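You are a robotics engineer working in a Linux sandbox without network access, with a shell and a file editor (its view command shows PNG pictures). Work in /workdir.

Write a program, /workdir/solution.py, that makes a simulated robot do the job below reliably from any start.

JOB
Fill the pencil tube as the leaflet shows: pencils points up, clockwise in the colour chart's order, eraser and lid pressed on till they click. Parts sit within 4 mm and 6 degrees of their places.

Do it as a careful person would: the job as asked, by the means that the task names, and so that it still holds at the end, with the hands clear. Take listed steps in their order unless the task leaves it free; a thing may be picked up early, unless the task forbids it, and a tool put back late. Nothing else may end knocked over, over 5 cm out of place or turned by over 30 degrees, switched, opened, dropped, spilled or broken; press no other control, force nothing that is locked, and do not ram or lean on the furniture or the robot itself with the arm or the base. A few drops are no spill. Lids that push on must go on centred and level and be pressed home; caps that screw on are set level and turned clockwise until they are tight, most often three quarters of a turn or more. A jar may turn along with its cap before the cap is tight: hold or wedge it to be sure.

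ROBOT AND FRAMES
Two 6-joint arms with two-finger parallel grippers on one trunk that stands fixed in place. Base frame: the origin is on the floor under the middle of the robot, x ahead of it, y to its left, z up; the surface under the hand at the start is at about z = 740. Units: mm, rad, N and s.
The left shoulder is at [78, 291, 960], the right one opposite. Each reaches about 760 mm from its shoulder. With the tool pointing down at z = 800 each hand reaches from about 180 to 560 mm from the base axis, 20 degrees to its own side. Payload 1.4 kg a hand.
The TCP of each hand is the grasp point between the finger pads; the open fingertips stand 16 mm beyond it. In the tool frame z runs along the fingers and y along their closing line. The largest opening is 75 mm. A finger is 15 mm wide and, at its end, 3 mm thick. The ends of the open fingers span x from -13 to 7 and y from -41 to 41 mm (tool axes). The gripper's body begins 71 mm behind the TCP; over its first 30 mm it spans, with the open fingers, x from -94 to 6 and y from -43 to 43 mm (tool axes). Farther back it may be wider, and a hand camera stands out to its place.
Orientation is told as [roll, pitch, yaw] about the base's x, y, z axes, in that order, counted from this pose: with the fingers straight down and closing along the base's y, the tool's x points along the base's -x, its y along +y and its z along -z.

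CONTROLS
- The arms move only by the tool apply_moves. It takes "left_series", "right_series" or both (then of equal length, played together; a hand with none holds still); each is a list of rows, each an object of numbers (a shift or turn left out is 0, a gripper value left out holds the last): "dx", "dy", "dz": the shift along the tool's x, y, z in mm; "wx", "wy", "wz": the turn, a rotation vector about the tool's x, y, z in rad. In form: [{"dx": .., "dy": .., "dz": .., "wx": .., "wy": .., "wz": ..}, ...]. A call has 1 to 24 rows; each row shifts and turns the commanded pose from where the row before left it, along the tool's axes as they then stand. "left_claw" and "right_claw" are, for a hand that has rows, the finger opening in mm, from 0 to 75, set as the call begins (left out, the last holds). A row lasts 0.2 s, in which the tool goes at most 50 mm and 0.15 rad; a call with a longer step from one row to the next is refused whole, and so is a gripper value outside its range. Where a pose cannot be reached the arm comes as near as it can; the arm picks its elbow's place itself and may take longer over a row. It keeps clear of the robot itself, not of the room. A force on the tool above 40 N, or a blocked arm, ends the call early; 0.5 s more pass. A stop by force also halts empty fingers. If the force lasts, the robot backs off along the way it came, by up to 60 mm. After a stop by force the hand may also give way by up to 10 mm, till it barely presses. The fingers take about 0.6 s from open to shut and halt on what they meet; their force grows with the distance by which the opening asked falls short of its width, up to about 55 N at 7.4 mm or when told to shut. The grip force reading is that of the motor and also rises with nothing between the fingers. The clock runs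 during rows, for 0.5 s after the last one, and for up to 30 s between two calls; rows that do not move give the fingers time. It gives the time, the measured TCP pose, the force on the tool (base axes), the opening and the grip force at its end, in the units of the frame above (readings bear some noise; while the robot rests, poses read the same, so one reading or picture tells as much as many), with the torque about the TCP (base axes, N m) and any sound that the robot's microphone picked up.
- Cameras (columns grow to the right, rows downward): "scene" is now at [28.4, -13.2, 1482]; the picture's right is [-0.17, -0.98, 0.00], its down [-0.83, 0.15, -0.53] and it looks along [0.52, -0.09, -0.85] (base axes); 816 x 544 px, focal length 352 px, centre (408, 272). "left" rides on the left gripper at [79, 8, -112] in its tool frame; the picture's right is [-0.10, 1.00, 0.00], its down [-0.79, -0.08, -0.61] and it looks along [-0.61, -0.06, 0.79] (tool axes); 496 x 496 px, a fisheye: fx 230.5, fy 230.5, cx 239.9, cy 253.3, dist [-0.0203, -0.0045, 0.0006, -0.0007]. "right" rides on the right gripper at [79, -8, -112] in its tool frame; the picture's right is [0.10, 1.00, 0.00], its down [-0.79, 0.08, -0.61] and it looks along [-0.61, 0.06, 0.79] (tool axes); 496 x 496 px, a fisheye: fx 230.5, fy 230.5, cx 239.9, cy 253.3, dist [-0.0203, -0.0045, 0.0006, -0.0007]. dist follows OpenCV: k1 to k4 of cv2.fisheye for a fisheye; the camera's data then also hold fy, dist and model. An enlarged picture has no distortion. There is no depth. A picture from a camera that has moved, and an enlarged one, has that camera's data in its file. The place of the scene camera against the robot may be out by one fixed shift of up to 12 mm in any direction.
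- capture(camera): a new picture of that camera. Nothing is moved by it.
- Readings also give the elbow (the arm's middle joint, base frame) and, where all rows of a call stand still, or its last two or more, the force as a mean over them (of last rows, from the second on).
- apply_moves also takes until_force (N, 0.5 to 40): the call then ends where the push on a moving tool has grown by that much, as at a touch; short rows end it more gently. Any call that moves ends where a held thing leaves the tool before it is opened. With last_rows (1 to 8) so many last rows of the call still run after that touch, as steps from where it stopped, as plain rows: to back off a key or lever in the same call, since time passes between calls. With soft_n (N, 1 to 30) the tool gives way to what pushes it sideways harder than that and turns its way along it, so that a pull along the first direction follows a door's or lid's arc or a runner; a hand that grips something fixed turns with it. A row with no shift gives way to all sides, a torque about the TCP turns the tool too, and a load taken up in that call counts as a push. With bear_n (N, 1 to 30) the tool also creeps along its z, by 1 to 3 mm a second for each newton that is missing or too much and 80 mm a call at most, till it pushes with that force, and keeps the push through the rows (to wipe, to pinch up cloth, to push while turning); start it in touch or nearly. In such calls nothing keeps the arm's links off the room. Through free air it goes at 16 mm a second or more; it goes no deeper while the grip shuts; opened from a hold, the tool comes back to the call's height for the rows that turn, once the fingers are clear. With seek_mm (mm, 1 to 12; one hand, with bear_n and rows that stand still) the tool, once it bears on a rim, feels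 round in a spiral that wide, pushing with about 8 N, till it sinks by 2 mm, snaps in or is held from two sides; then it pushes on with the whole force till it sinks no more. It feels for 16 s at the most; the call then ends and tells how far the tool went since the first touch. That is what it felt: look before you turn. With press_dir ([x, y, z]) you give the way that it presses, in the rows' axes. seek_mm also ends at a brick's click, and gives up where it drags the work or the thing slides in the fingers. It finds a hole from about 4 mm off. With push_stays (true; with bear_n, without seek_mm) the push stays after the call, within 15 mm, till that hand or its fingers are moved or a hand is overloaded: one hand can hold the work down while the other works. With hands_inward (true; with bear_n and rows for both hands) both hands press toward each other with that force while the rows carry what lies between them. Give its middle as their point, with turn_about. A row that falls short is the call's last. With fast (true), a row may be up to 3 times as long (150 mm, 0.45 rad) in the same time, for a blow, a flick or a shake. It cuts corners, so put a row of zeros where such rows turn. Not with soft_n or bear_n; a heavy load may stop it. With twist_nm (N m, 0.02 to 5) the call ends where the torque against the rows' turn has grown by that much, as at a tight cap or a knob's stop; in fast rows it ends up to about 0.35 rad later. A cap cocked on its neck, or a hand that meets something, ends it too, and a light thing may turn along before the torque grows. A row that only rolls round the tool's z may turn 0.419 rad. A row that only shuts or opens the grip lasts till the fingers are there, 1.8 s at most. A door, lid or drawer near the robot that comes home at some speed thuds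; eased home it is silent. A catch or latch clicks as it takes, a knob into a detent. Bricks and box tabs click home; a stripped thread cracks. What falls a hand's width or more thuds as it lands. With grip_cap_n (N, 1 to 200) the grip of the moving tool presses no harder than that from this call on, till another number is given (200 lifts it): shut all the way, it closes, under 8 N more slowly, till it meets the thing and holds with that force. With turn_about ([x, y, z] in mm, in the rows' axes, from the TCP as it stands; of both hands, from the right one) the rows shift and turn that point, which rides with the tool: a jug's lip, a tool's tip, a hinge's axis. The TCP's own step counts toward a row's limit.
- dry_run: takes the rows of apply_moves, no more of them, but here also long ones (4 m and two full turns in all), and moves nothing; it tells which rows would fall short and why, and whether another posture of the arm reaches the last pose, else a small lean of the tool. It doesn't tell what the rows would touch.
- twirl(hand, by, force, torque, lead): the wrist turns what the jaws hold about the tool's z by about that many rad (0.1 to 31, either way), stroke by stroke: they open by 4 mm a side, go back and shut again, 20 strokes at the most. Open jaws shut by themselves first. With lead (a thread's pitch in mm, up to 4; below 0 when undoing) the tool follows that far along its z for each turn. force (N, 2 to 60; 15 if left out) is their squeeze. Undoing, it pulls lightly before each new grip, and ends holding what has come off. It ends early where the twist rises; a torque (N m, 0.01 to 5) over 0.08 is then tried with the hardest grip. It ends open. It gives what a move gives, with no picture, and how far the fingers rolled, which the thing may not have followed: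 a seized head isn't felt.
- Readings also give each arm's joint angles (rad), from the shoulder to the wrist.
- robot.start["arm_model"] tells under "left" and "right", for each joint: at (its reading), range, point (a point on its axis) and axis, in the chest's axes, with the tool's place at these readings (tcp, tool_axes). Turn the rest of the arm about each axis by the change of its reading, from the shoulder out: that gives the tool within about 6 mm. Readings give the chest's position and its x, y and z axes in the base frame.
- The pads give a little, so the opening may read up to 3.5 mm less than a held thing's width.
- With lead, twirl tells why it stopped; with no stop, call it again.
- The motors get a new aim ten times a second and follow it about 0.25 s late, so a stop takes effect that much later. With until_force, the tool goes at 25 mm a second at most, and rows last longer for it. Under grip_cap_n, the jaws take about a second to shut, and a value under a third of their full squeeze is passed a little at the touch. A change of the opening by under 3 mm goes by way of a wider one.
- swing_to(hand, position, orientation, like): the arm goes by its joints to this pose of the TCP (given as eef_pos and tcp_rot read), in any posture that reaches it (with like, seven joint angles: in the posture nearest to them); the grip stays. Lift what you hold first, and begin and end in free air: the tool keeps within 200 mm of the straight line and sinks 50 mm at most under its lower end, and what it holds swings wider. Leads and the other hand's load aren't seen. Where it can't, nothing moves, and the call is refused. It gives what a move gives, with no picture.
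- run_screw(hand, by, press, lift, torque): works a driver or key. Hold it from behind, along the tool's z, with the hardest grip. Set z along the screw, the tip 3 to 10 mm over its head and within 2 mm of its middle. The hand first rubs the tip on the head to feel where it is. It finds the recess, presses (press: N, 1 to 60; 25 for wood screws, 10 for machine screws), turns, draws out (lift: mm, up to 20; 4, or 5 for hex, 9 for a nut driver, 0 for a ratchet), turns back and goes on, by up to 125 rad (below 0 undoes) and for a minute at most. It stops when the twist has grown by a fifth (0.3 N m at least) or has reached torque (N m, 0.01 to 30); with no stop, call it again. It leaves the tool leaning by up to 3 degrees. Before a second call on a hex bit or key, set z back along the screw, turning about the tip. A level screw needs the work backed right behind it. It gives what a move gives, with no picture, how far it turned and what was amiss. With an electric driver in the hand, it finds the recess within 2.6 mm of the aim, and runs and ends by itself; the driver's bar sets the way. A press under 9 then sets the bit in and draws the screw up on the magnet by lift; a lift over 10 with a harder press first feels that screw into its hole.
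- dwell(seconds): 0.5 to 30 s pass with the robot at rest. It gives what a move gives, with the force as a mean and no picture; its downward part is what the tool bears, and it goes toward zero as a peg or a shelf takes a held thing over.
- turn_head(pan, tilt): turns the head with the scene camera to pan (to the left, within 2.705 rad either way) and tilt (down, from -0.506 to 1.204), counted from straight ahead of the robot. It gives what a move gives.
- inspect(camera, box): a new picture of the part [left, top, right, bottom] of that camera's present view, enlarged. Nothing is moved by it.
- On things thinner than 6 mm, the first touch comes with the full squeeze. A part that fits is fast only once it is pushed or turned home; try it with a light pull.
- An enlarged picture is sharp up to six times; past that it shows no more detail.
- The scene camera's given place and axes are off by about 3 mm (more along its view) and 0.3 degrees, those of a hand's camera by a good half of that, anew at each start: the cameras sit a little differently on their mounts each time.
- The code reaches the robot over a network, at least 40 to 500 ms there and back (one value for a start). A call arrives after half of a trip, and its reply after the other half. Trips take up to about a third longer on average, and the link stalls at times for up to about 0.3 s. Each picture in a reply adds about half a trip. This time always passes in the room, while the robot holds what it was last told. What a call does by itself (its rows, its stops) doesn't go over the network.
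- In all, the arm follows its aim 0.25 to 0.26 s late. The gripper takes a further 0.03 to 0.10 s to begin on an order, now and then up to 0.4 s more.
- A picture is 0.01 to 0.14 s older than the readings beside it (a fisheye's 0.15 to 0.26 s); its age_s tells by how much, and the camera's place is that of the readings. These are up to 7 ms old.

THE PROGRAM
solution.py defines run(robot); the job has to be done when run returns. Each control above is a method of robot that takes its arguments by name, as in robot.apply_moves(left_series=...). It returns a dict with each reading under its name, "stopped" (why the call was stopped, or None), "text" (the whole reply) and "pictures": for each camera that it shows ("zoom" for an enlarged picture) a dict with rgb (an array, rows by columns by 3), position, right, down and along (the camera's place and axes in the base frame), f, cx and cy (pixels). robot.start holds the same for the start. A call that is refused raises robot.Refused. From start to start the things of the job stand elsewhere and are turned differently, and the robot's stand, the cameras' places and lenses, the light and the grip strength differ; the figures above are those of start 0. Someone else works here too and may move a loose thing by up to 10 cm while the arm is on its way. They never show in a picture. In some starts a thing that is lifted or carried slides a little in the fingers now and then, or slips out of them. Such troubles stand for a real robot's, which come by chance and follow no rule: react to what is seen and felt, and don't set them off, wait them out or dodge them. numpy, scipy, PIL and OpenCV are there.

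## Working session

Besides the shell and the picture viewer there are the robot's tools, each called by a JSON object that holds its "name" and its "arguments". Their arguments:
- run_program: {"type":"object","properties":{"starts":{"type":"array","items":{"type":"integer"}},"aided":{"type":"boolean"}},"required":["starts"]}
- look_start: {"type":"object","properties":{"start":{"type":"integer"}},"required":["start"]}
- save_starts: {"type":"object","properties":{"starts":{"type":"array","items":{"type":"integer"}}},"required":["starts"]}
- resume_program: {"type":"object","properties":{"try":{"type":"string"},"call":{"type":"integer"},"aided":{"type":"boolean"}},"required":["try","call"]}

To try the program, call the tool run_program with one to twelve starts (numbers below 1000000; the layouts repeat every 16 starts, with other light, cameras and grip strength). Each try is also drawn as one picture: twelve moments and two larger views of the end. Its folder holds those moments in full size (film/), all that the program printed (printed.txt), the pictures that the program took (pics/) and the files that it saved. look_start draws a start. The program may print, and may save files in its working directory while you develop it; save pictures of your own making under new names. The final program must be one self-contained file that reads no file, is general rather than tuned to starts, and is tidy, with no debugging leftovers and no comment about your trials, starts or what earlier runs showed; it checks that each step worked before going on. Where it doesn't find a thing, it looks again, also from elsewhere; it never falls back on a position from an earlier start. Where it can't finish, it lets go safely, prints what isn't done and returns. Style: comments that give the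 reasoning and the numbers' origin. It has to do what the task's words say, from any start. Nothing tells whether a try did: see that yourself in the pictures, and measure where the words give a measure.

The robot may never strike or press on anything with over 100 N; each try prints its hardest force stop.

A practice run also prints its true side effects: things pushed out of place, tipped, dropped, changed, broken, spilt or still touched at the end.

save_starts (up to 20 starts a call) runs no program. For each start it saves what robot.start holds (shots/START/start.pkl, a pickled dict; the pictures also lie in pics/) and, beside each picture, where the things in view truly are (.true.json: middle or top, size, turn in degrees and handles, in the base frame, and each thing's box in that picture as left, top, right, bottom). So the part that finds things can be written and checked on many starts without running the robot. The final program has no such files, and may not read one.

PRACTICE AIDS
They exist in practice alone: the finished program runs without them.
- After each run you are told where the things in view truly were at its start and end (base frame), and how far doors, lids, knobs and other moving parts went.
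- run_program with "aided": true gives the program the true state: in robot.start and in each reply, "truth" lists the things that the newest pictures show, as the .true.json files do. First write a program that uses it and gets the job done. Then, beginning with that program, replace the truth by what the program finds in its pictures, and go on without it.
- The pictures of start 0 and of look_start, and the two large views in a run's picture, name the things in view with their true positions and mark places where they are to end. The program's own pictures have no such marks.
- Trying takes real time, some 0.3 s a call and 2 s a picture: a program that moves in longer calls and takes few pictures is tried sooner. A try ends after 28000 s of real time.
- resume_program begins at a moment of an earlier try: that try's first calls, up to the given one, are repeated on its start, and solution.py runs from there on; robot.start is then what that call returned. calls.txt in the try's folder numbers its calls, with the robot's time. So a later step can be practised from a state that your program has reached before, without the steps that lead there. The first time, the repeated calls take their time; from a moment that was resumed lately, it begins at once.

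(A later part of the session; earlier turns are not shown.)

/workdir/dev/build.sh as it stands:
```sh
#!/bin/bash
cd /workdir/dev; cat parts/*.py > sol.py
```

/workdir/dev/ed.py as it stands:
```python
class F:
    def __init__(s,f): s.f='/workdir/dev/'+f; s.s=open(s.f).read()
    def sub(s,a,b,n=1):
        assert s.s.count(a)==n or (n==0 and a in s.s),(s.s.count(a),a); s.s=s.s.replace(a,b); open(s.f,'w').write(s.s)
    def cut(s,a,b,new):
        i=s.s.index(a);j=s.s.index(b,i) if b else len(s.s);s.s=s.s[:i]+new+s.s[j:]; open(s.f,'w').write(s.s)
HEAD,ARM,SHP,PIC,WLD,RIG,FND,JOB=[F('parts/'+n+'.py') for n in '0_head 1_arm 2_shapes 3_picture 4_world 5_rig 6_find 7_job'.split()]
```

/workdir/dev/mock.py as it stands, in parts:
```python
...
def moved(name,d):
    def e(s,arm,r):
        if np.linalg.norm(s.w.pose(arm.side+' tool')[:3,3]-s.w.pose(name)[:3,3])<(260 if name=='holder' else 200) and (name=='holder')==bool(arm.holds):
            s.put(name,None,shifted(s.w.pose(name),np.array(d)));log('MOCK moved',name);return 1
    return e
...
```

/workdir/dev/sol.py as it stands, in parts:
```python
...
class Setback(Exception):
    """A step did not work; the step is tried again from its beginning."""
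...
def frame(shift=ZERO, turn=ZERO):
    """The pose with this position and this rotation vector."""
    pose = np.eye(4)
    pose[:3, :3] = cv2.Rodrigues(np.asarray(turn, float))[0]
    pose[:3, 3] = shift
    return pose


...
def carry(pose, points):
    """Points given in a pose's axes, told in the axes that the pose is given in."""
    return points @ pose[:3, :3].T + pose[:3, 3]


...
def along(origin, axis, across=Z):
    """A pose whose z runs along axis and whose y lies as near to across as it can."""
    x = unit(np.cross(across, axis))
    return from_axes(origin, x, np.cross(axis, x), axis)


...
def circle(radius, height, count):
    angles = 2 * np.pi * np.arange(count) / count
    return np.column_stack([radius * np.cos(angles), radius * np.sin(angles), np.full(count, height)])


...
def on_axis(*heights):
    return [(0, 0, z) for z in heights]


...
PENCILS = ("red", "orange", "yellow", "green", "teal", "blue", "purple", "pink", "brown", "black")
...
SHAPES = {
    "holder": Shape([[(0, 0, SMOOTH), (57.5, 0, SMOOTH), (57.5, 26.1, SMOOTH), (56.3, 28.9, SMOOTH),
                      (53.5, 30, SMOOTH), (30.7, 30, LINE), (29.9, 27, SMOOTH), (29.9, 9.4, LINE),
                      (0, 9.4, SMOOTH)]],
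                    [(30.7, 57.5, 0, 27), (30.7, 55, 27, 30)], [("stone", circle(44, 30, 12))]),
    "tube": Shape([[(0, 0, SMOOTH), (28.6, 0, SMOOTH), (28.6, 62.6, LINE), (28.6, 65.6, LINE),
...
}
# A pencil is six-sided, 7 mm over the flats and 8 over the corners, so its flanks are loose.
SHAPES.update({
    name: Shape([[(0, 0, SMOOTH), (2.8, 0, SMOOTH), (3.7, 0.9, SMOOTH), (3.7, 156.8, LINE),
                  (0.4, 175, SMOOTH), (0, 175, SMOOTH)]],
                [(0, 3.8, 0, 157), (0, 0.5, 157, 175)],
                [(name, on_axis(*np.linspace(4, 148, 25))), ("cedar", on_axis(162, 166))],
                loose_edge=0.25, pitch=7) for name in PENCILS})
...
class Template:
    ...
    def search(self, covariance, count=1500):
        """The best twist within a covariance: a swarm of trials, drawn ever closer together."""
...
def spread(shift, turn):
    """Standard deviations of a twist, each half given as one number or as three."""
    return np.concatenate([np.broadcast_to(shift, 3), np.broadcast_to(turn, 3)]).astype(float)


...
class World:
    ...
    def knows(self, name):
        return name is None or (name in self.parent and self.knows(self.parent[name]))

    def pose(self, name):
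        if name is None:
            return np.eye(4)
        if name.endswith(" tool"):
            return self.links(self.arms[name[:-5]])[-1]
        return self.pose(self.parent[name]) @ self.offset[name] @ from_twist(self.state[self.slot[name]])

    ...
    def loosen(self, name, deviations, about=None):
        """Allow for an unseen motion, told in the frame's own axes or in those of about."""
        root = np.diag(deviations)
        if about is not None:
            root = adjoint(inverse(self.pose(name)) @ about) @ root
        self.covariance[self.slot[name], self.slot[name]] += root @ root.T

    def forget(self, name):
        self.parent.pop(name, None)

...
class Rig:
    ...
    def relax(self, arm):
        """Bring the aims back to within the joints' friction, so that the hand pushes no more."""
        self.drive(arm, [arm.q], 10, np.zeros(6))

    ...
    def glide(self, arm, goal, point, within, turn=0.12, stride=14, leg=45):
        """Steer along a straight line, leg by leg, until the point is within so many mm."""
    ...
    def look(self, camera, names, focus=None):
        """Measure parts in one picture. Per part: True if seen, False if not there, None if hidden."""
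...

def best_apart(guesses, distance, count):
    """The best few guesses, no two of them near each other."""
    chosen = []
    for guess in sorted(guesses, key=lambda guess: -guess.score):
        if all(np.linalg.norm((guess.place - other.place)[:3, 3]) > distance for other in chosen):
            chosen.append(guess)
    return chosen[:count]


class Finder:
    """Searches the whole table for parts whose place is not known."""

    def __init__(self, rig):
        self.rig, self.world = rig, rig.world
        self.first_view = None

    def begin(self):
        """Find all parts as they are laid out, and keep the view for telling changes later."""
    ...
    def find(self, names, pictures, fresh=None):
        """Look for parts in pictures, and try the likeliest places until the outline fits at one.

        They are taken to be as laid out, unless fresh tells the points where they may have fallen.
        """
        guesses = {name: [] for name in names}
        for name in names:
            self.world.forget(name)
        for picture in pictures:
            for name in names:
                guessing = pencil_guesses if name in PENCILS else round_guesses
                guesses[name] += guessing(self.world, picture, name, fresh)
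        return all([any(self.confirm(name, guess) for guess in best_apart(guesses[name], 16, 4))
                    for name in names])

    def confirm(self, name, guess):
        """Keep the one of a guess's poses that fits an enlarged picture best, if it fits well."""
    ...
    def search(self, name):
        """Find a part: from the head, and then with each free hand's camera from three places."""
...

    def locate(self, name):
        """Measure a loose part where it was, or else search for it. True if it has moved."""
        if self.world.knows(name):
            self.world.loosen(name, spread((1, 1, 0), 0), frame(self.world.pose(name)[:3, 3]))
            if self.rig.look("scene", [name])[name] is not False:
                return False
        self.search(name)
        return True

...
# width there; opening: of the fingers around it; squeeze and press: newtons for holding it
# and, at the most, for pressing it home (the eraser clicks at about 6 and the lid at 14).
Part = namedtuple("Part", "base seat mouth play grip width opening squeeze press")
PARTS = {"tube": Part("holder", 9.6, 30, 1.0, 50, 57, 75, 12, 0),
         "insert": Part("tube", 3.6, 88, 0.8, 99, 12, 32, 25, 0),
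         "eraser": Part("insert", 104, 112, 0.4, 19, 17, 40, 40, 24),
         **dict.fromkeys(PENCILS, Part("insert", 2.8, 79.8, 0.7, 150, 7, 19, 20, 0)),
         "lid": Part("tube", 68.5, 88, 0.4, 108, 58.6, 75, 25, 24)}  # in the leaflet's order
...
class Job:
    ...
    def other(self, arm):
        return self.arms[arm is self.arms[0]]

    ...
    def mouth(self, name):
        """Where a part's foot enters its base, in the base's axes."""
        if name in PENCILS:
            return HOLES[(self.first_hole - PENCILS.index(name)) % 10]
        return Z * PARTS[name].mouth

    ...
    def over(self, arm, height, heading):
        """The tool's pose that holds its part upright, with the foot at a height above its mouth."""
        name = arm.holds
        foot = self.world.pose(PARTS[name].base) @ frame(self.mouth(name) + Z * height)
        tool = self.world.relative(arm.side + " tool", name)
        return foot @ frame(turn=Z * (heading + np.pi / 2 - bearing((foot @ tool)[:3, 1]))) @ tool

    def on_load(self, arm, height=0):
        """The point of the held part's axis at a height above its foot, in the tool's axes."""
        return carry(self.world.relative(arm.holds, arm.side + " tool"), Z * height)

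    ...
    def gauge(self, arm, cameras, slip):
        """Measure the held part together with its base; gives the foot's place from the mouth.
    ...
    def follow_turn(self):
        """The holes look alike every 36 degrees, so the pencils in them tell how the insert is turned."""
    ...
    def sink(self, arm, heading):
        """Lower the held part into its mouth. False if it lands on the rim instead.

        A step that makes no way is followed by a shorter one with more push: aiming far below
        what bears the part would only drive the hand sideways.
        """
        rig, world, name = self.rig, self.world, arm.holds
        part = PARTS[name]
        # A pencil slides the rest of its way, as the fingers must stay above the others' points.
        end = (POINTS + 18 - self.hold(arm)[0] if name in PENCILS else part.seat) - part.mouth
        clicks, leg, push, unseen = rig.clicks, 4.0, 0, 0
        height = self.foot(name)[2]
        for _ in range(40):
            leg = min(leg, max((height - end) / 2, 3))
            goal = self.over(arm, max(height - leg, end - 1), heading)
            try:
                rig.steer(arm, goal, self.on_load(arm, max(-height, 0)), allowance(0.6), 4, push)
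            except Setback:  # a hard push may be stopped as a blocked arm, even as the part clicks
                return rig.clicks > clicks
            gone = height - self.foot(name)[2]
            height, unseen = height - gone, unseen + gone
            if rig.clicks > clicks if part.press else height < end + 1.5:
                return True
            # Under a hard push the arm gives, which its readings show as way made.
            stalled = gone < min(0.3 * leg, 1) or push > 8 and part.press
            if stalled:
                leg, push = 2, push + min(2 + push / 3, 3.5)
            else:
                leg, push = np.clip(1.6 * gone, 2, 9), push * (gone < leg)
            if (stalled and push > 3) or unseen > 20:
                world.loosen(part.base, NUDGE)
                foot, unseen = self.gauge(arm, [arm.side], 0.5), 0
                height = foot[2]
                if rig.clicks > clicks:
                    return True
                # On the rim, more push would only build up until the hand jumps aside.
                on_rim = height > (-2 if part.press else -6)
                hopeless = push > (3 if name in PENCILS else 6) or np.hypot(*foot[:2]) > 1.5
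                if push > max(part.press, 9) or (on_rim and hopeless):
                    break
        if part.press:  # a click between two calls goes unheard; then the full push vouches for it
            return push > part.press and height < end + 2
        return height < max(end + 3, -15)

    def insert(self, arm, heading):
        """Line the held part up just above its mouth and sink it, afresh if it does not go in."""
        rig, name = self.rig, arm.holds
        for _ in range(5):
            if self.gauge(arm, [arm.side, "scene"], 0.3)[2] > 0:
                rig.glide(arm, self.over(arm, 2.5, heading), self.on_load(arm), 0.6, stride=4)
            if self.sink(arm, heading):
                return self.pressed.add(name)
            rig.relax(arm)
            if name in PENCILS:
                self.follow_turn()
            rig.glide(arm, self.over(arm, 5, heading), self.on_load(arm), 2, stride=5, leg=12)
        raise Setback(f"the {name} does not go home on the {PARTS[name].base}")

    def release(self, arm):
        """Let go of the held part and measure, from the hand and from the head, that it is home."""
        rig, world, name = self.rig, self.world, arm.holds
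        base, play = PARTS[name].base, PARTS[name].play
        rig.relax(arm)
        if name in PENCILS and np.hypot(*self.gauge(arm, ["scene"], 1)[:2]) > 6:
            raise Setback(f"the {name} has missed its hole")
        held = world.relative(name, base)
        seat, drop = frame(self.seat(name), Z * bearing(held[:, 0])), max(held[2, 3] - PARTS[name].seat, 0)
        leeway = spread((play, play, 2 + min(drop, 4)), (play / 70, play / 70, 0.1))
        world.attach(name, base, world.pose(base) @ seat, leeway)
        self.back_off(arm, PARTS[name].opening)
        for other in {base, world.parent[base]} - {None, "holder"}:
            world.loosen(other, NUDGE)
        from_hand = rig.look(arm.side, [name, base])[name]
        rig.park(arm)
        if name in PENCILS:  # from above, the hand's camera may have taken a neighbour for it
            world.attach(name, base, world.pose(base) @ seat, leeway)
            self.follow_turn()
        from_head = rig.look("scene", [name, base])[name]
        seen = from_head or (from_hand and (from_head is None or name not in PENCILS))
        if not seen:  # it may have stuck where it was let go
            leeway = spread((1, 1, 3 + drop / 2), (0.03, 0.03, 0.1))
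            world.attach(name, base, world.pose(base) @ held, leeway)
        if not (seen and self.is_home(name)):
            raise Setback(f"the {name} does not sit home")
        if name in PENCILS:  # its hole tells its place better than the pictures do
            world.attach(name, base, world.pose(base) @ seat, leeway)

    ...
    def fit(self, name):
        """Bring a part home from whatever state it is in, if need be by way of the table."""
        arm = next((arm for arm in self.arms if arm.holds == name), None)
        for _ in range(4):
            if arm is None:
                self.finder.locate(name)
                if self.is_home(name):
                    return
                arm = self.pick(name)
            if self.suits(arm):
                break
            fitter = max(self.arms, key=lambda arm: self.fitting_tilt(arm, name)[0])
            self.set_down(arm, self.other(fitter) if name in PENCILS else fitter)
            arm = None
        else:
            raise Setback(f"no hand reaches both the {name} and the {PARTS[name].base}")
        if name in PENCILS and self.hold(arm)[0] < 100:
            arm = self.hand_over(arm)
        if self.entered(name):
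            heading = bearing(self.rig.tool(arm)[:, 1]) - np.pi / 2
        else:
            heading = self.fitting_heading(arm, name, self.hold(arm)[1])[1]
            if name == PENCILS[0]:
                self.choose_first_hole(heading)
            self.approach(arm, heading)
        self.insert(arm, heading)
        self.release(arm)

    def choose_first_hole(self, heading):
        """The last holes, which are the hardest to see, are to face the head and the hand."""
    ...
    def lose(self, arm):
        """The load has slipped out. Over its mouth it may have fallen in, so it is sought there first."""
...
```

```bash
cd /workdir/dev; cat > /tmp/e.py <<'E'
from ed import *
JOB.sub('Part("insert", 104, 112, 0.4, 19, 17, 40, 40, 24)','Part("insert", 104, 112, 0.4, 19, 17, 40, 40, 16)')
JOB.sub('(the eraser clicks at about 6 and the lid at 14)','(the eraser clicks at about 6 and the lid at 12)')
JOB.sub('''            except Setback:  # a hard push may be stopped as a blocked arm, even as the part clicks
                return rig.clicks > clicks
''','''            except Setback:  # a hard push may be stopped as a blocked arm
                break
''')
JOB.sub('''                if rig.clicks > clicks:
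                    return True
                # On the rim''','''                # On the rim''')
JOB.sub('''                if push > max(part.press, 9) or (on_rim and hopeless):
                    break
        if part.press:  # a click between two calls goes unheard; then the full push vouches for it
            return push > part.press and height < end + 2
        return height < max(end + 3, -15)
''','''                if push > max(part.press, 9) or (on_rim and hopeless):
                    break
        return rig.clicks > clicks if part.press else height < max(end + 3, -15)
''')
JOB.sub('''        """Lower the held part into its mouth. False if it lands on the rim instead.
''','''        """Lower the held part into its mouth. False if it lands on the rim or does not click.
''')
JOB.cut('''    def insert(self, arm, heading):''','''    def release(''','''    def insert(self, arm, heading):
        """Line the held part up just above its mouth and sink it, afresh if it does not go in."""
        rig, name, silent_presses = self.rig, arm.holds, 0
        part, cameras = PARTS[name], [arm.side, "scene"]
        for _ in range(6):
            if self.gauge(arm, cameras, 0.3)[2] > 0:
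                rig.glide(arm, self.over(arm, 2.5, heading), self.on_load(arm), 0.6, stride=4)
            if self.sink(arm, heading):
                return
            rig.relax(arm)
            # A click between two calls goes unheard, and lifting would then take the base along.
            # So a part that is down on its seat is pressed once more, which has to vouch for it.
            if part.press and self.gauge(arm, cameras, 0.5)[2] < part.seat - part.mouth + 1.5:
                silent_presses += 1
                if silent_presses == 2:
                    return
                continue
            if name in PENCILS:
                self.follow_turn()
            rig.glide(arm, self.over(arm, 5, heading), self.on_load(arm), 2, stride=5, leg=12)
        raise Setback(f"the {name} does not go home on the {part.base}")

''')
JOB.sub('''        self.insert(arm, heading)
        self.release(arm)
''','''        self.insert(arm, heading)
        self.pressed.add(name)
        self.release(arm)
''')
JOB.sub('''        else:
            self.world.forget(name)
''','''        else:
            self.finder.lose(name)
''')
SHP.sub('''# A pencil is six-sided, 7 mm over the flats and 8 over the corners, so its flanks are loose.
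''','''# A pencil is six-sided, 7 mm over the flats and 8 over the corners, so its flanks are loose.
# Its paint is sampled across its width, or the edge of a facet could pass for a flank.
SHAFT = np.tile(circle(2.6, 0, 5), (5, 1)) + on_axis(*np.linspace(4, 148, 25))
''')
SHP.sub('''[(name, on_axis(*np.linspace(4, 148, 25))), ("cedar", on_axis(162, 166))]''','''[(name, SHAFT), ("cedar", on_axis(162, 166))]''')
FND.sub('''        self.first_view = None
''','''        self.first_view, self.last_places = None, {}
''')
FND.sub('''        return all([any(self.confirm(name, guess) for guess in best_apart(guesses[name], 16, 4))
                    for name in names])
''','''        return all([any(self.confirm(name, guess) for guess in self.likeliest(name, guesses[name]))
                    for name in names])

    def likeliest(self, name, guesses):
        """The four best guesses that lie apart. A lost part is likelier near where it was."""
        def merit(guess):
            place = guess.place[:3, 3]
            return guess.score - min(np.hypot(*(place - self.last_places.get(name, place))[:2]), 200) / 1000
        chosen = []
        for guess in sorted(guesses, key=merit, reverse=True):
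            if all(np.linalg.norm((guess.place - other.place)[:3, 3]) > 16 for other in chosen):
                chosen.append(guess)
        return chosen[:4]
''')
FND.cut('def best_apart(','class Finder','')
FND.cut('''    def locate(self, name):''',None,'''    def lose(self, name):
        """Give up a part's pose, keeping only the place around which to search."""
        self.last_places[name] = carry(self.world.pose(name), Z * SHAPES[name].height / 2)
        self.world.forget(name)

    def locate(self, name):
        """Measure a loose part where it was, or else search for it. True if it has moved."""
        world = self.world
        if world.knows(name):
            for _ in range(2):  # a tray creeps by a millimetre with every part that is gripped in it
                world.loosen(name, spread((2, 2, 0), (0, 0, 0.01)), frame(world.pose(name)[:3, 3]))
                if self.rig.look("scene", [name])[name] is not False:
                    return False
            self.lose(name)
        self.search(name)
        return True
''')
E
PYTHONPATH=. python3 /tmp/e.py && ./build.sh; grep -n "best_apart" *.py | head; sed -n '/def lose(self, arm)/,/def recover/p' sol.py; export OMP_NUM_THREADS=1; (timeout 500 python3 mock.py 5 -p red,black -e "drop('red',[420,-250],2.5)" & timeout 500 python3 mock.py 9 -p red ; wait); awk 'length>108' sol.py | wc -l
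```

```text
prof.py:13:    print(n,round(time.time()-t,1),[(round(float(g.score),2),g.place[:2].astype(int).tolist()) for g in best_apart(G,16,3)])
t6.py:15:        g=best_apart(G[n],16,2);T=w.pose(n) if w.knows(n) else np.eye(4);print(run,n,[(round(x.score,2),carry(inverse(T),x.place).round()) for x in g])
    def lose(self, arm):
        """The load has slipped out. Over its mouth it may have fallen in, so it is sought there first."""
        name, arm.holds = arm.holds, None
        base = PARTS[name].base
        if self.world.knows(base) and np.hypot(*self.foot(name)[:2]) < 6:
            seat = self.world.pose(base) @ frame(self.seat(name))
            self.world.attach(name, None, seat, spread((1, 1, 3), 0.02))
        else:
            self.finder.lose(name)

    def recover(self):
181 red: the right arm was stopped: left the tool
190 red: the right arm was stopped: row out of reach
193 red: the right arm is at the end of its reach
195 red: the right arm is at the end of its reach
197 red: the right arm is at the end of its reach
199 red: the right arm is at the end of its reach
201 red: the right arm is at the end of its reach
203 red: the right arm is at the end of its reach
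205 Not fitted: red, orange, yellow, green, teal, blue, purple, pink, brown, black, lid
start 5 calls 205 t 25 missing [] gaps [(29, 3), (31, 3)]
310 The pencil tube is filled and closed.
start 9 calls 310 t 90 missing [] gaps []
0
```

```bash
cd /workdir/dev; wc -l parts/*.py; cat parts/0_head.py parts/1_arm.py
```

```text
   113 parts/0_head.py
   148 parts/1_arm.py
   135 parts/2_shapes.py
   220 parts/3_picture.py
   259 parts/4_world.py
   229 parts/5_rig.py
   219 parts/6_find.py
   600 parts/7_job.py
  1923 total
"""Fill the pencil tube as the leaflet shows.

Order of work: tube into the holder, insert into the tube, eraser onto the insert's pin,
ten pencils points up and clockwise in the chart's order, lid on.

The fits leave about a millimetre of play, while the arms' readings are off by several
millimetres and degrees. So one Kalman filter (World) holds the errors of the cameras and
arms together with the poses of all parts, and every picture corrects it by fitting the
parts' known outlines to the picture's edges. The arms (Arm) are steered joint by joint
against their friction. Job holds the steps and their checks.

Units: mm, rad, N, s. Poses are 4 x 4 matrices; a twist is a shift and a rotation vector.
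"""
import itertools
from collections import namedtuple
from contextlib import suppress
from functools import cached_property, partial

import cv2
import numpy as np
from scipy.ndimage import binary_erosion, gaussian_filter1d
from scipy.optimize import linear_sum_assignment
from scipy.spatial import ConvexHull
from scipy.spatial.transform import Rotation

X, Y, Z = np.eye(3)
ZERO = np.zeros(3)
TABLE = 740.0  # height of the table top, from the task; it defines the estimate's heights


class Setback(Exception):
    """A step did not work; the step is tried again from its beginning."""


# ------------------------------------------------------------------ rigid motions

def unit(v):
    return v / (np.linalg.norm(v, axis=-1, keepdims=True) + 1e-12)


def frame(shift=ZERO, turn=ZERO):
    """The pose with this position and this rotation vector."""
    pose = np.eye(4)
    pose[:3, :3] = cv2.Rodrigues(np.asarray(turn, float))[0]
    pose[:3, 3] = shift
    return pose


def from_axes(origin, x, y, z):
    return np.vstack([np.column_stack([x, y, z, origin]), [0, 0, 0, 1]])


def from_twist(twist):
    return frame(twist[:3], twist[3:])


def twist_of(pose):
    return np.concatenate([pose[:3, 3], cv2.Rodrigues(pose[:3, :3])[0].ravel()])


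def inverse(pose):
    back = np.eye(4)
    back[:3, :3] = pose[:3, :3].T
    back[:3, 3] = -pose[:3, 3] @ pose[:3, :3]
    return back


def carry(pose, points):
    """Points given in a pose's axes, told in the axes that the pose is given in."""
    return points @ pose[:3, :3].T + pose[:3, 3]


def shifted(pose, shift):
    moved = pose.copy()
    moved[:3, 3] += shift
    return moved


def adjoint(pose):
    """Maps a small twist in a pose's own axes to the same motion in the outer axes."""
    matrix = np.zeros((6, 6))
    matrix[:3, :3] = matrix[3:, 3:] = pose[:3, :3]
    matrix[:3, 3:] = np.cross(pose[:3, 3], pose[:3, :3].T).T
    return matrix


def along(origin, axis, across=Z):
    """A pose whose z runs along axis and whose y lies as near to across as it can."""
    x = unit(np.cross(across, axis))
    return from_axes(origin, x, np.cross(axis, x), axis)


def hand_pose(position, heading, tilt):
    """The tool with a level closing line, leaning by tilt from straight down toward heading."""
    return frame(position, Z * heading) @ frame(turn=Y * (np.pi - tilt))


def stands(pose):
    return pose[2, 2] > 0.7


def bearing(v):
    return np.arctan2(v[1], v[0])


def wrap(angle):
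    return (angle + np.pi) % (2 * np.pi) - np.pi


def circle(radius, height, count):
    angles = 2 * np.pi * np.arange(count) / count
    return np.column_stack([radius * np.cos(angles), radius * np.sin(angles), np.full(count, height)])


# ------------------------------------------------------------------ the arms

# Joint axes, the links after them and the ranges, as robot.start["arm_model"] tells them.
# The last link ends at the TCP. Angles count as for the right arm; the left is its mirror.
AXES = np.array([Z, Y, Y, Y, X, Z])
LINKS = np.array([[20, 0, 0], [0, 0, 264], [-60, 0, 245], [0, 0, 74], [0, 0, 0], [44, 0, 166.3]])
LOWER = np.array([-2.583, -1.536, 0.3, -1.536, -1.536, -2.059])
UPPER = np.array([3.019, 2.059, 3.054, 1.536, 1.536, 2.059])

# A joint moves only once its aim is this far ahead (rad, measured in small steps).
FRICTION = np.array([0.006, 0.022, 0.016, 0.018, 0.010, 0.009])
# Torque per radian of aim beyond that (N m, measured by pressing on the table).
STIFFNESS = np.array([70.0, 65.0, 75.0, 13.0, 11.0, 10.0])
# The soft wrist joints trail the others by about 0.09 s, which is this part of a row.
WRIST_LEAD = np.array([0, 0, 0, 0.45, 0.45, 0.45])


class Hull:
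    """A convex piece of the robot: its faces for lines of sight, its skin for clearances."""

    def __init__(self, corners):
        corners = np.array(corners, float)
        faces = np.unique(ConvexHull(corners).equations.round(4), axis=0)
        self.faces = np.resize(faces, (12, 4))  # repeated to one length, so that hulls stack
        halves = [(a + b) / 2 for a, b in itertools.combinations(corners, 2)]
        self.skin = np.unique(np.vstack([corners, halves]), axis=0)


def block(*ranges):
    return Hull(list(itertools.product(*ranges)))


# Pieces by the link that carries them (6 is the tool), from the task's figures and pictures.
PIECES = [(1, block((-33, 33), (-35, 35), (-30, 290))),
          (2, block((-88, 28), (-34, 34), (-28, 70))),
          (2, block((-86, -34), (-27, 27), (70, 272))),
          (3, block((-70, 30), (-32, 32), (0, 102))),
          (6, block((-74, -14), (-30, 30), (-166, -95))),
          (6, block((-94, 6), (-46, 46), (-101, -70))),
          (6, block((-22, 75), (-12, 12), (-134, -120))),
          (6, block((70, 102), (-21, 21), (-137, -106)))]
# A finger is a wedge: (x, thickness, z) of its corners, with the pad's face at y = 0.
FINGER = [(6.5, 3, 16), (-7.5, 3, 16), (10, 25, -69), (-89, 12, -69)]
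FINGERS = {side: Hull([(x, side * y, z) for x, thick, z in FINGER for y in (0, thick)])
           for side in (1, -1)}
HAND = np.vstack([hull.skin for link, hull in PIECES if link == 6])
# The robot keeps its hands out of these blocks (found with dry_run): beam, chest and shoulders.
TRUNK = [block((-200, 160), (-440, 440), (0, 850)), block((-200, 125), (-385, 385), (850, 1040))]


def chain(q):
    """Poses of the six links and of the tool, seen from the shoulder."""
    poses, pose, link = [], np.eye(4), ZERO
    for axis, angle, next_link in zip(AXES, q, LINKS):
        pose = pose @ frame(link, axis * angle)
        poses.append(pose)
        link = next_link
    return poses + [pose @ frame(link)]


def joints_for(pose):
    """Joint angles (elbow up) for a tool pose seen from the shoulder; None if too far."""
    wrist = carry(pose, -LINKS[5])
    swivel = bearing(wrist)
    rest = frame(turn=-Z * swivel) @ pose
    sway, pitch = -np.arcsin(np.clip(rest[1, 2], -1, 1)), np.arctan2(rest[0, 2], rest[2, 2])
    roll = bearing((frame(turn=-X * sway) @ frame(turn=-Y * pitch) @ rest)[:, 0])
    out = np.hypot(*wrist[:2]) - LINKS[0, 0] - LINKS[3, 2] * np.sin(pitch)
    up = wrist[2] - LINKS[3, 2] * np.cos(pitch)
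    upper, fore = LINKS[1, 2], np.linalg.norm(LINKS[2])
    cosine = (out ** 2 + up ** 2 - upper ** 2 - fore ** 2) / (2 * upper * fore)
    if abs(cosine) > 1:
        return None
    bend = np.arccos(cosine)
    shoulder = np.arctan2(out, up) - np.arctan2(fore * np.sin(bend), upper + fore * cosine)
    elbow = bend + np.arctan2(-LINKS[2, 0], LINKS[2, 2])
    return np.array([swivel, shoulder, elbow, wrap(pitch - shoulder - elbow), sway, roll])


def room_left(q):
    """How far the joint that is nearest to an end of its range can still turn."""
    return -1.0 if q is None else min((q - LOWER).min(), (UPPER - q).min())


class Arm:
    """What is read from one arm and what it was told."""

    def __init__(self, side, reply):
        self.side = side
        self.outward = 1 if side == "left" else -1
        self.shoulder = frame([60, 300 * self.outward, 960])
        self.read(reply)
        self.aim = self.q.copy()
        self.last_way = np.zeros(6)  # the way each joint last moved
        self.opening = self.width
        self.holds, self.parked = None, False
        self.unlearn()

    def read(self, reply):
        roll, pitch, yaw = reply[self.side + "_tcp_rot"]
        pose = (frame(reply[self.side + "_eef_pos"], Z * yaw) @ frame(turn=Y * pitch)
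                @ frame(turn=X * roll) @ frame(turn=Y * np.pi))
        self.q = joints_for(inverse(self.shoulder) @ pose)
        self.posture = list(reply[self.side + "_joint angles"])
        self.width = reply[self.side + "_width"]
        self.force = np.array(reply[self.side + "_force"])

    def trunk_gap(self, q):
        """How far the hand is from the trunk at these readings."""
        hand = carry(self.shoulder @ chain(q)[-1], HAND)
        return min((hand @ hull.faces[:, :3].T + hull.faces[:, 3]).max(1).min() for hull in TRUNK)

    def rows_through(self, aims):
        """Rows of apply_moves that take the commanded pose through these joint angles."""
        poses = [chain(q)[-1] for q in [self.aim] + list(aims)]
        return [dict(zip(("dx", "dy", "dz", "wx", "wy", "wz"), twist_of(inverse(a) @ b).tolist()))
                for a, b in zip(poses, poses[1:])]

    def ahead(self, step):
        """How far the aim has to lead each joint for it to move the way of step."""
        return np.where(step > 0, self.slack[1], -self.slack[-1])

    def unlearn(self):
        """Friction changes with the posture: far from where it was learnt, the mean is as good."""
        self.slack = {1: FRICTION.copy(), -1: FRICTION.copy()}

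    def learn(self, step):
        """After a free move, the aim's lead on each moved joint is its friction there."""
        for way, slack in self.slack.items():
            moved = step * way > 0
            lead = np.clip(way * (self.aim - self.q), 0.1 * FRICTION, 2.2 * FRICTION)
            slack[moved] += 0.7 * (lead - slack)[moved]


def between(a, b, stride, swing=0.125):
    """Even steps in the joints from a to b, in which the tool goes stride and turns swing at most."""
    count = 1
    while True:
        path = np.linspace(a, b, count + 1)
        poses = [chain(q)[-1] for q in path]
        steps = np.array([twist_of(inverse(p) @ r) for p, r in zip(poses, poses[1:])])
        excess = max(np.linalg.norm(steps[:, :3], axis=1).max() / stride,
                     np.linalg.norm(steps[:, 3:], axis=1).max() / swing)
        if excess <= 1:
            return list(path[1:])
        count = int(np.ceil(count * excess))
```

```bash
cd /workdir/dev; cat parts/5_rig.py
```

```text
# ------------------------------------------------------------------ moving and looking

# The share of an outline found on edges: true fits give 0.6 to 0.95, false ones less.
GOOD_FIT, SURE_FIT = 0.5, 0.6
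# By how much a joint that is moved misses its goal (rad); the first one has backlash too.
STEER_SCATTER = np.array([0.0030, 0.0012, 0.0016, 0.0012, 0.0012, 0.0012])
JOINT_SETS = np.array(list(itertools.product((0, 1), repeat=6)))


def allowance(within, turn=0.12):
    """The miss that may be left: sideways, in height, in lean and in turn about the upright."""
    lean = min(0.012 * within, turn)
    return np.array([within, within, max(within, 2), lean, lean, turn])


class Rig:
    """The robot's controls, kept in step with the estimate."""

    def __init__(self, robot):
        self.robot = robot
        self.arms = {side: Arm(side, robot.start) for side in ("left", "right")}
        self.views = {name: Picture(name, data) for name, data in robot.start["pictures"].items()}
        self.world = World(self.arms, self.views)
        self.mounts = {side: [] for side in self.arms}  # how cameras' and tools' readings differ
        self.clicks = 0

    def tool(self, arm):
        return self.world.pose(arm.side + " tool")

    def listen(self, reply):
        heard = str(reply.get("heard"))
        self.clicks += "snap" in heard or "click" in heard
        return reply

    def note(self, reply):
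        """Take in the readings of a reply."""
        self.listen(reply)
        for arm in self.arms.values():
            before = arm.q
            arm.read(reply)
            self.world.travelled(arm, arm.q - before)

    def anchor(self, arm, aim):
        """Set the robot's commanded pose outright, as rows can only shift it from where it is."""
        pose = arm.shoulder @ chain(aim)[-1] @ frame(turn=-Y * np.pi)
        arm.aim = aim
        with suppress(self.robot.Refused):
            self.note(self.robot.swing_to(
                hand=arm.side, position=pose[:3, 3].tolist(), like=arm.posture,
                orientation=Rotation.from_matrix(pose[:3, :3]).as_euler("xyz").tolist()))

    def play(self, arm, aims, still=1, **options):
        """Take an arm's aim through joint angles, a row each. Tells why, if it was cut short."""
        rows = arm.rows_through(aims) + [{}] * still
        if len(aims):
            arm.aim, arm.parked = aims[-1], False
        for first in range(0, len(rows), 24):
            options[arm.side + "_series"] = rows[first:first + 24]
            reply = self.robot.apply_moves(**options)
            self.note(reply)
            why = reply["stopped"] or next((key for key in reply if "out of reach" in key), None)
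            if why:  # a stop changes what both arms are commanded to
                for each in self.arms.values():
                    self.anchor(each, each.q)
                return why
        return None

    def drive(self, arm, waypoints, stride, moved=np.ones(6), extra=np.zeros(6), **options):
        """Move the joints through waypoints, each aim leading its joint by friction and lag."""
        path, here = [], arm.q
        for waypoint in waypoints:
            path += between(here, waypoint, stride)
            here = waypoint
        steps = np.diff([arm.q, *path, path[-1]], axis=0)
        way = np.where(abs(steps[-2]) > 1e-6, np.sign(steps[-2]), 0) * moved
        # A joint that is to stay gets its aim eased toward the middle of its friction.
        middle = (arm.slack[1] - arm.slack[-1]) / 2
        rest = middle + 0.6 * np.clip(arm.aim - arm.q - middle - extra, -FRICTION, FRICTION)
        leads = np.where(way != 0, arm.ahead(steps[:-1]), rest) + extra + WRIST_LEAD * steps[1:]
        aims = []
        for aim in np.clip(path + leads, LOWER + 0.005, UPPER - 0.005):
            aims += between(aims[-1] if aims else arm.aim, aim, 49, 0.149)
        arm.last_way = np.where(way != 0, way, arm.last_way)
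        return self.play(arm, aims, **options)

    def travel(self, arm, goal, **options):
        """Go to joint angles through free air, drawing the hand up and back where that is needed."""
        obstacles = self.world.obstacles(arm)
        ends = [self.world.clearance(arm, q, obstacles) for q in (arm.q, goal)]
        best, best_gap = None, -np.inf
        for lifts in sorted(itertools.product((0, 0.15, 0.35, 0.6), repeat=2), key=sum):
            # Leaning the upper arm back lifts the hand; the wrist takes back most of the tilt.
            vias = [np.clip(q + lift * np.array([0, -1, 0, 0.6, 0, 0]), LOWER + 0.05, UPPER - 0.05)
                    for q, lift in zip((arm.q, goal), lifts) if lift]
            route = [arm.q, *vias, goal]
            path = [q for a, b in zip(route, route[1:]) for q in between(a, b, 30)]
            # 35 mm cover the lag and the cut corners; next to the ends their own gap must do.
            wanted = [min(35, ends[0] + 4 * k, ends[1] + 4 * (len(path) - 1 - k)) for k in range(len(path))]
            gap = min(self.world.clearance(arm, q, obstacles) - want for q, want in zip(path, wanted))
            if gap > best_gap:
                best, best_gap = route[1:], gap
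            if gap > -1:
                break
        if best_gap < -25:
            raise Setback(f"the {arm.side} arm found no free way")
        arm.unlearn()
        if why := self.drive(arm, best, 42, still=3, **options):
            raise Setback(f"the {arm.side} arm was stopped: {why}")

    def park(self, arm, swing=0.9):
        """Fold an arm away to its own side, where it hides nothing."""
        goal = np.array([swing * arm.outward, -0.35, 1.95, 0.8, 0, 0])
        if abs(goal - arm.q).max() > 0.15:
            self.travel(arm, goal)
            self.anchor(arm, arm.aim)  # hundreds of rows add up to some thousandths of a rad
        arm.parked = True

    def relax(self, arm):
        """Bring the aims back to within the joints' friction, so that the hand pushes no more."""
        self.drive(arm, [arm.q], 10, np.zeros(6))

    def miss(self, arm, goal, point, q=None):
        """What a point of the tool and the tool's turn lack of a goal pose, in the base's axes."""
        tool = self.world.links(arm, q)[-1]
        return np.concatenate([carry(goal, point) - carry(tool, point), twist_of(goal @ inverse(tool))[3:]])

    def steer(self, arm, goal, point, allowed, stride, push=None):
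        """One step toward a goal pose, weighing the miss at a point of the tool by what is allowed.

        Every joint that moves adds its own scatter, so the step uses just the set of joints that
        promises the least miss. In touch with something, push (N) leans the aims downward as well.
        """
        motions = self.world.joint_motions(arm, carry(self.tool(arm), point))
        scaled, miss = motions / allowed[:, None], self.miss(arm, goal, point) / allowed
        solvers = np.linalg.pinv(scaled * JOINT_SETS[:, None, :])
        steps = solvers @ miss
        scatter = STEER_SCATTER * np.where(steps * arm.last_way > 0, 1, 1.5) * JOINT_SETS
        cost = ((miss - steps @ scaled.T) ** 2).sum(1) + (scatter ** 2 * (scaled ** 2).sum(0)).sum(1)
        choice = 1 + np.argmin(cost[1:])
        step = steps[choice]
        step = step + solvers[choice] @ (self.miss(arm, goal, point, arm.q + step) / allowed)
        # Falling a little short is better than going too far, as turning back scatters more.
        step = (step - np.clip(0.15 * step, -0.002, 0.002)) * JOINT_SETS[choice]
        if room_left(arm.q + step) < 0:
            raise Setback(f"the {arm.side} arm is at the end of its reach")
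        extra = -(push or 0) * motions[2] / 1000 / STIFFNESS
        still = int(abs(step).max() > 0.004)
        if why := self.drive(arm, [arm.q + step], stride, JOINT_SETS[choice], extra, still=still):
            raise Setback(f"the {arm.side} arm was stopped: {why}")
        if push is None:
            arm.learn(step)

    def glide(self, arm, goal, point, within, turn=0.12, stride=14, leg=45):
        """Steer along a straight line, leg by leg, until the point is within so many mm."""
        allowed, tries = allowance(within, turn), 6
        while tries > 0:
            miss = self.miss(arm, goal, point)
            if max(np.linalg.norm((miss / allowed)[:2]), abs(miss / allowed)[2:].max()) < 1:
                return
            share = 1 / np.ceil(np.linalg.norm(miss[:3]) / leg + 1e-9)
            tries -= 1 if share == 1 else 0.2
            self.steer(arm, shifted(goal, (share - 1) * miss[:3]), point, allowed, stride)
        if np.linalg.norm(self.miss(arm, goal, point)[:3]) > 2 * within + 3:
            raise Setback(f"the {arm.side} hand was held up")

    def claw(self, arm, opening, squeeze=200):
        """Set the fingers and give them time; told to shut, they hold with squeeze newtons."""
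        arm.opening = opening
        rows = 5 if opening == 0 else 2  # under a cap the fingers take a second to shut
        self.play(arm, [], still=rows, grip_cap_n=squeeze, **{arm.side + "_claw": opening})

    def picture(self, camera, points, margin):
        """A new picture, enlarged so that it holds these points even if they are margin mm off."""
        points = carry(inverse(self.world.pose(camera)), points)
        return self.enlarged(camera, self.box(self.views[camera], points, margin))

    def enlarged(self, camera, box):
        """A new picture of a box of the view, or of the whole view if there is no box."""
        if box is None:
            data = self.listen(self.robot.capture(camera=camera))["pictures"][camera]
        else:
            reply = self.robot.inspect(camera=camera, box=[int(v) for v in box])
            data = self.listen(reply)["pictures"]["zoom"]
        picture = Picture(camera, data, self.views[camera].wood)
        if camera == "scene":
            self.world.offset[camera] = picture.pose
        else:  # the picture's pose is a newer reading of the arm than the last reply
            arm, mounts = self.arms[camera], self.mounts[camera]
            seat = inverse(arm.shoulder) @ picture.pose
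            mounts.append(twist_of(inverse(chain(arm.q)[-1] @ self.world.offset[camera]) @ seat))
            mount = self.world.offset[camera] @ from_twist(np.median(mounts, axis=0))
            arm.q = joints_for(seat @ inverse(mount))
        return picture

    @staticmethod
    def box(view, points, margin):
        """The part of a view to enlarge for points (camera's axes) that may be margin mm off."""
        points = points[view.shows(points)]
        if not len(points):
            return None
        pixels = view.project(points)
        pad = 3 + margin * view.focal / np.linalg.norm(points, axis=1).min()
        low, high = pixels.min(0) - pad, pixels.max(0) + pad
        least = view.size / 6 if view.fisheye is None else 50  # past six times nothing is gained
        half = np.minimum(np.maximum(high - low, least), view.size) / 2
        middle = np.clip((low + high) / 2, half, view.size - half)
        # A fisheye's box is enlarged only if its corners lie within 63 degrees (247 pixels).
        for _ in range(12):
            if view.fisheye is None or np.linalg.norm(abs(middle - view.centre) + half) < 247:
                return [*(middle - half), *(middle + half)]
            middle, half = middle - unit(middle - view.centre), half - half / half.max()
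        return None

    def look(self, camera, names, focus=None):
        """Measure parts in one picture. Per part: True if seen, False if not there, None if hidden."""
        world = self.world
        if focus is None:
            focus = np.vstack([carry(world.pose(name), SHAPES[name].skin) for name in names])
        margin = 2.5 * np.sqrt(np.diag(world.doubt(names[0], camera)[0])[:3].max())
        picture, seen = self.picture(camera, focus, margin), {}
        for name in reversed(names):  # the first one last, when what hides it has been placed
            world.loosen(name, FIT_FLOOR / 2)  # the same view again is no fresh evidence
            fit = world.fit(picture, name)
            seen[name] = fit and bool(fit.quality > GOOD_FIT)
            if seen[name]:
                world.accept(fit)
        return seen
```

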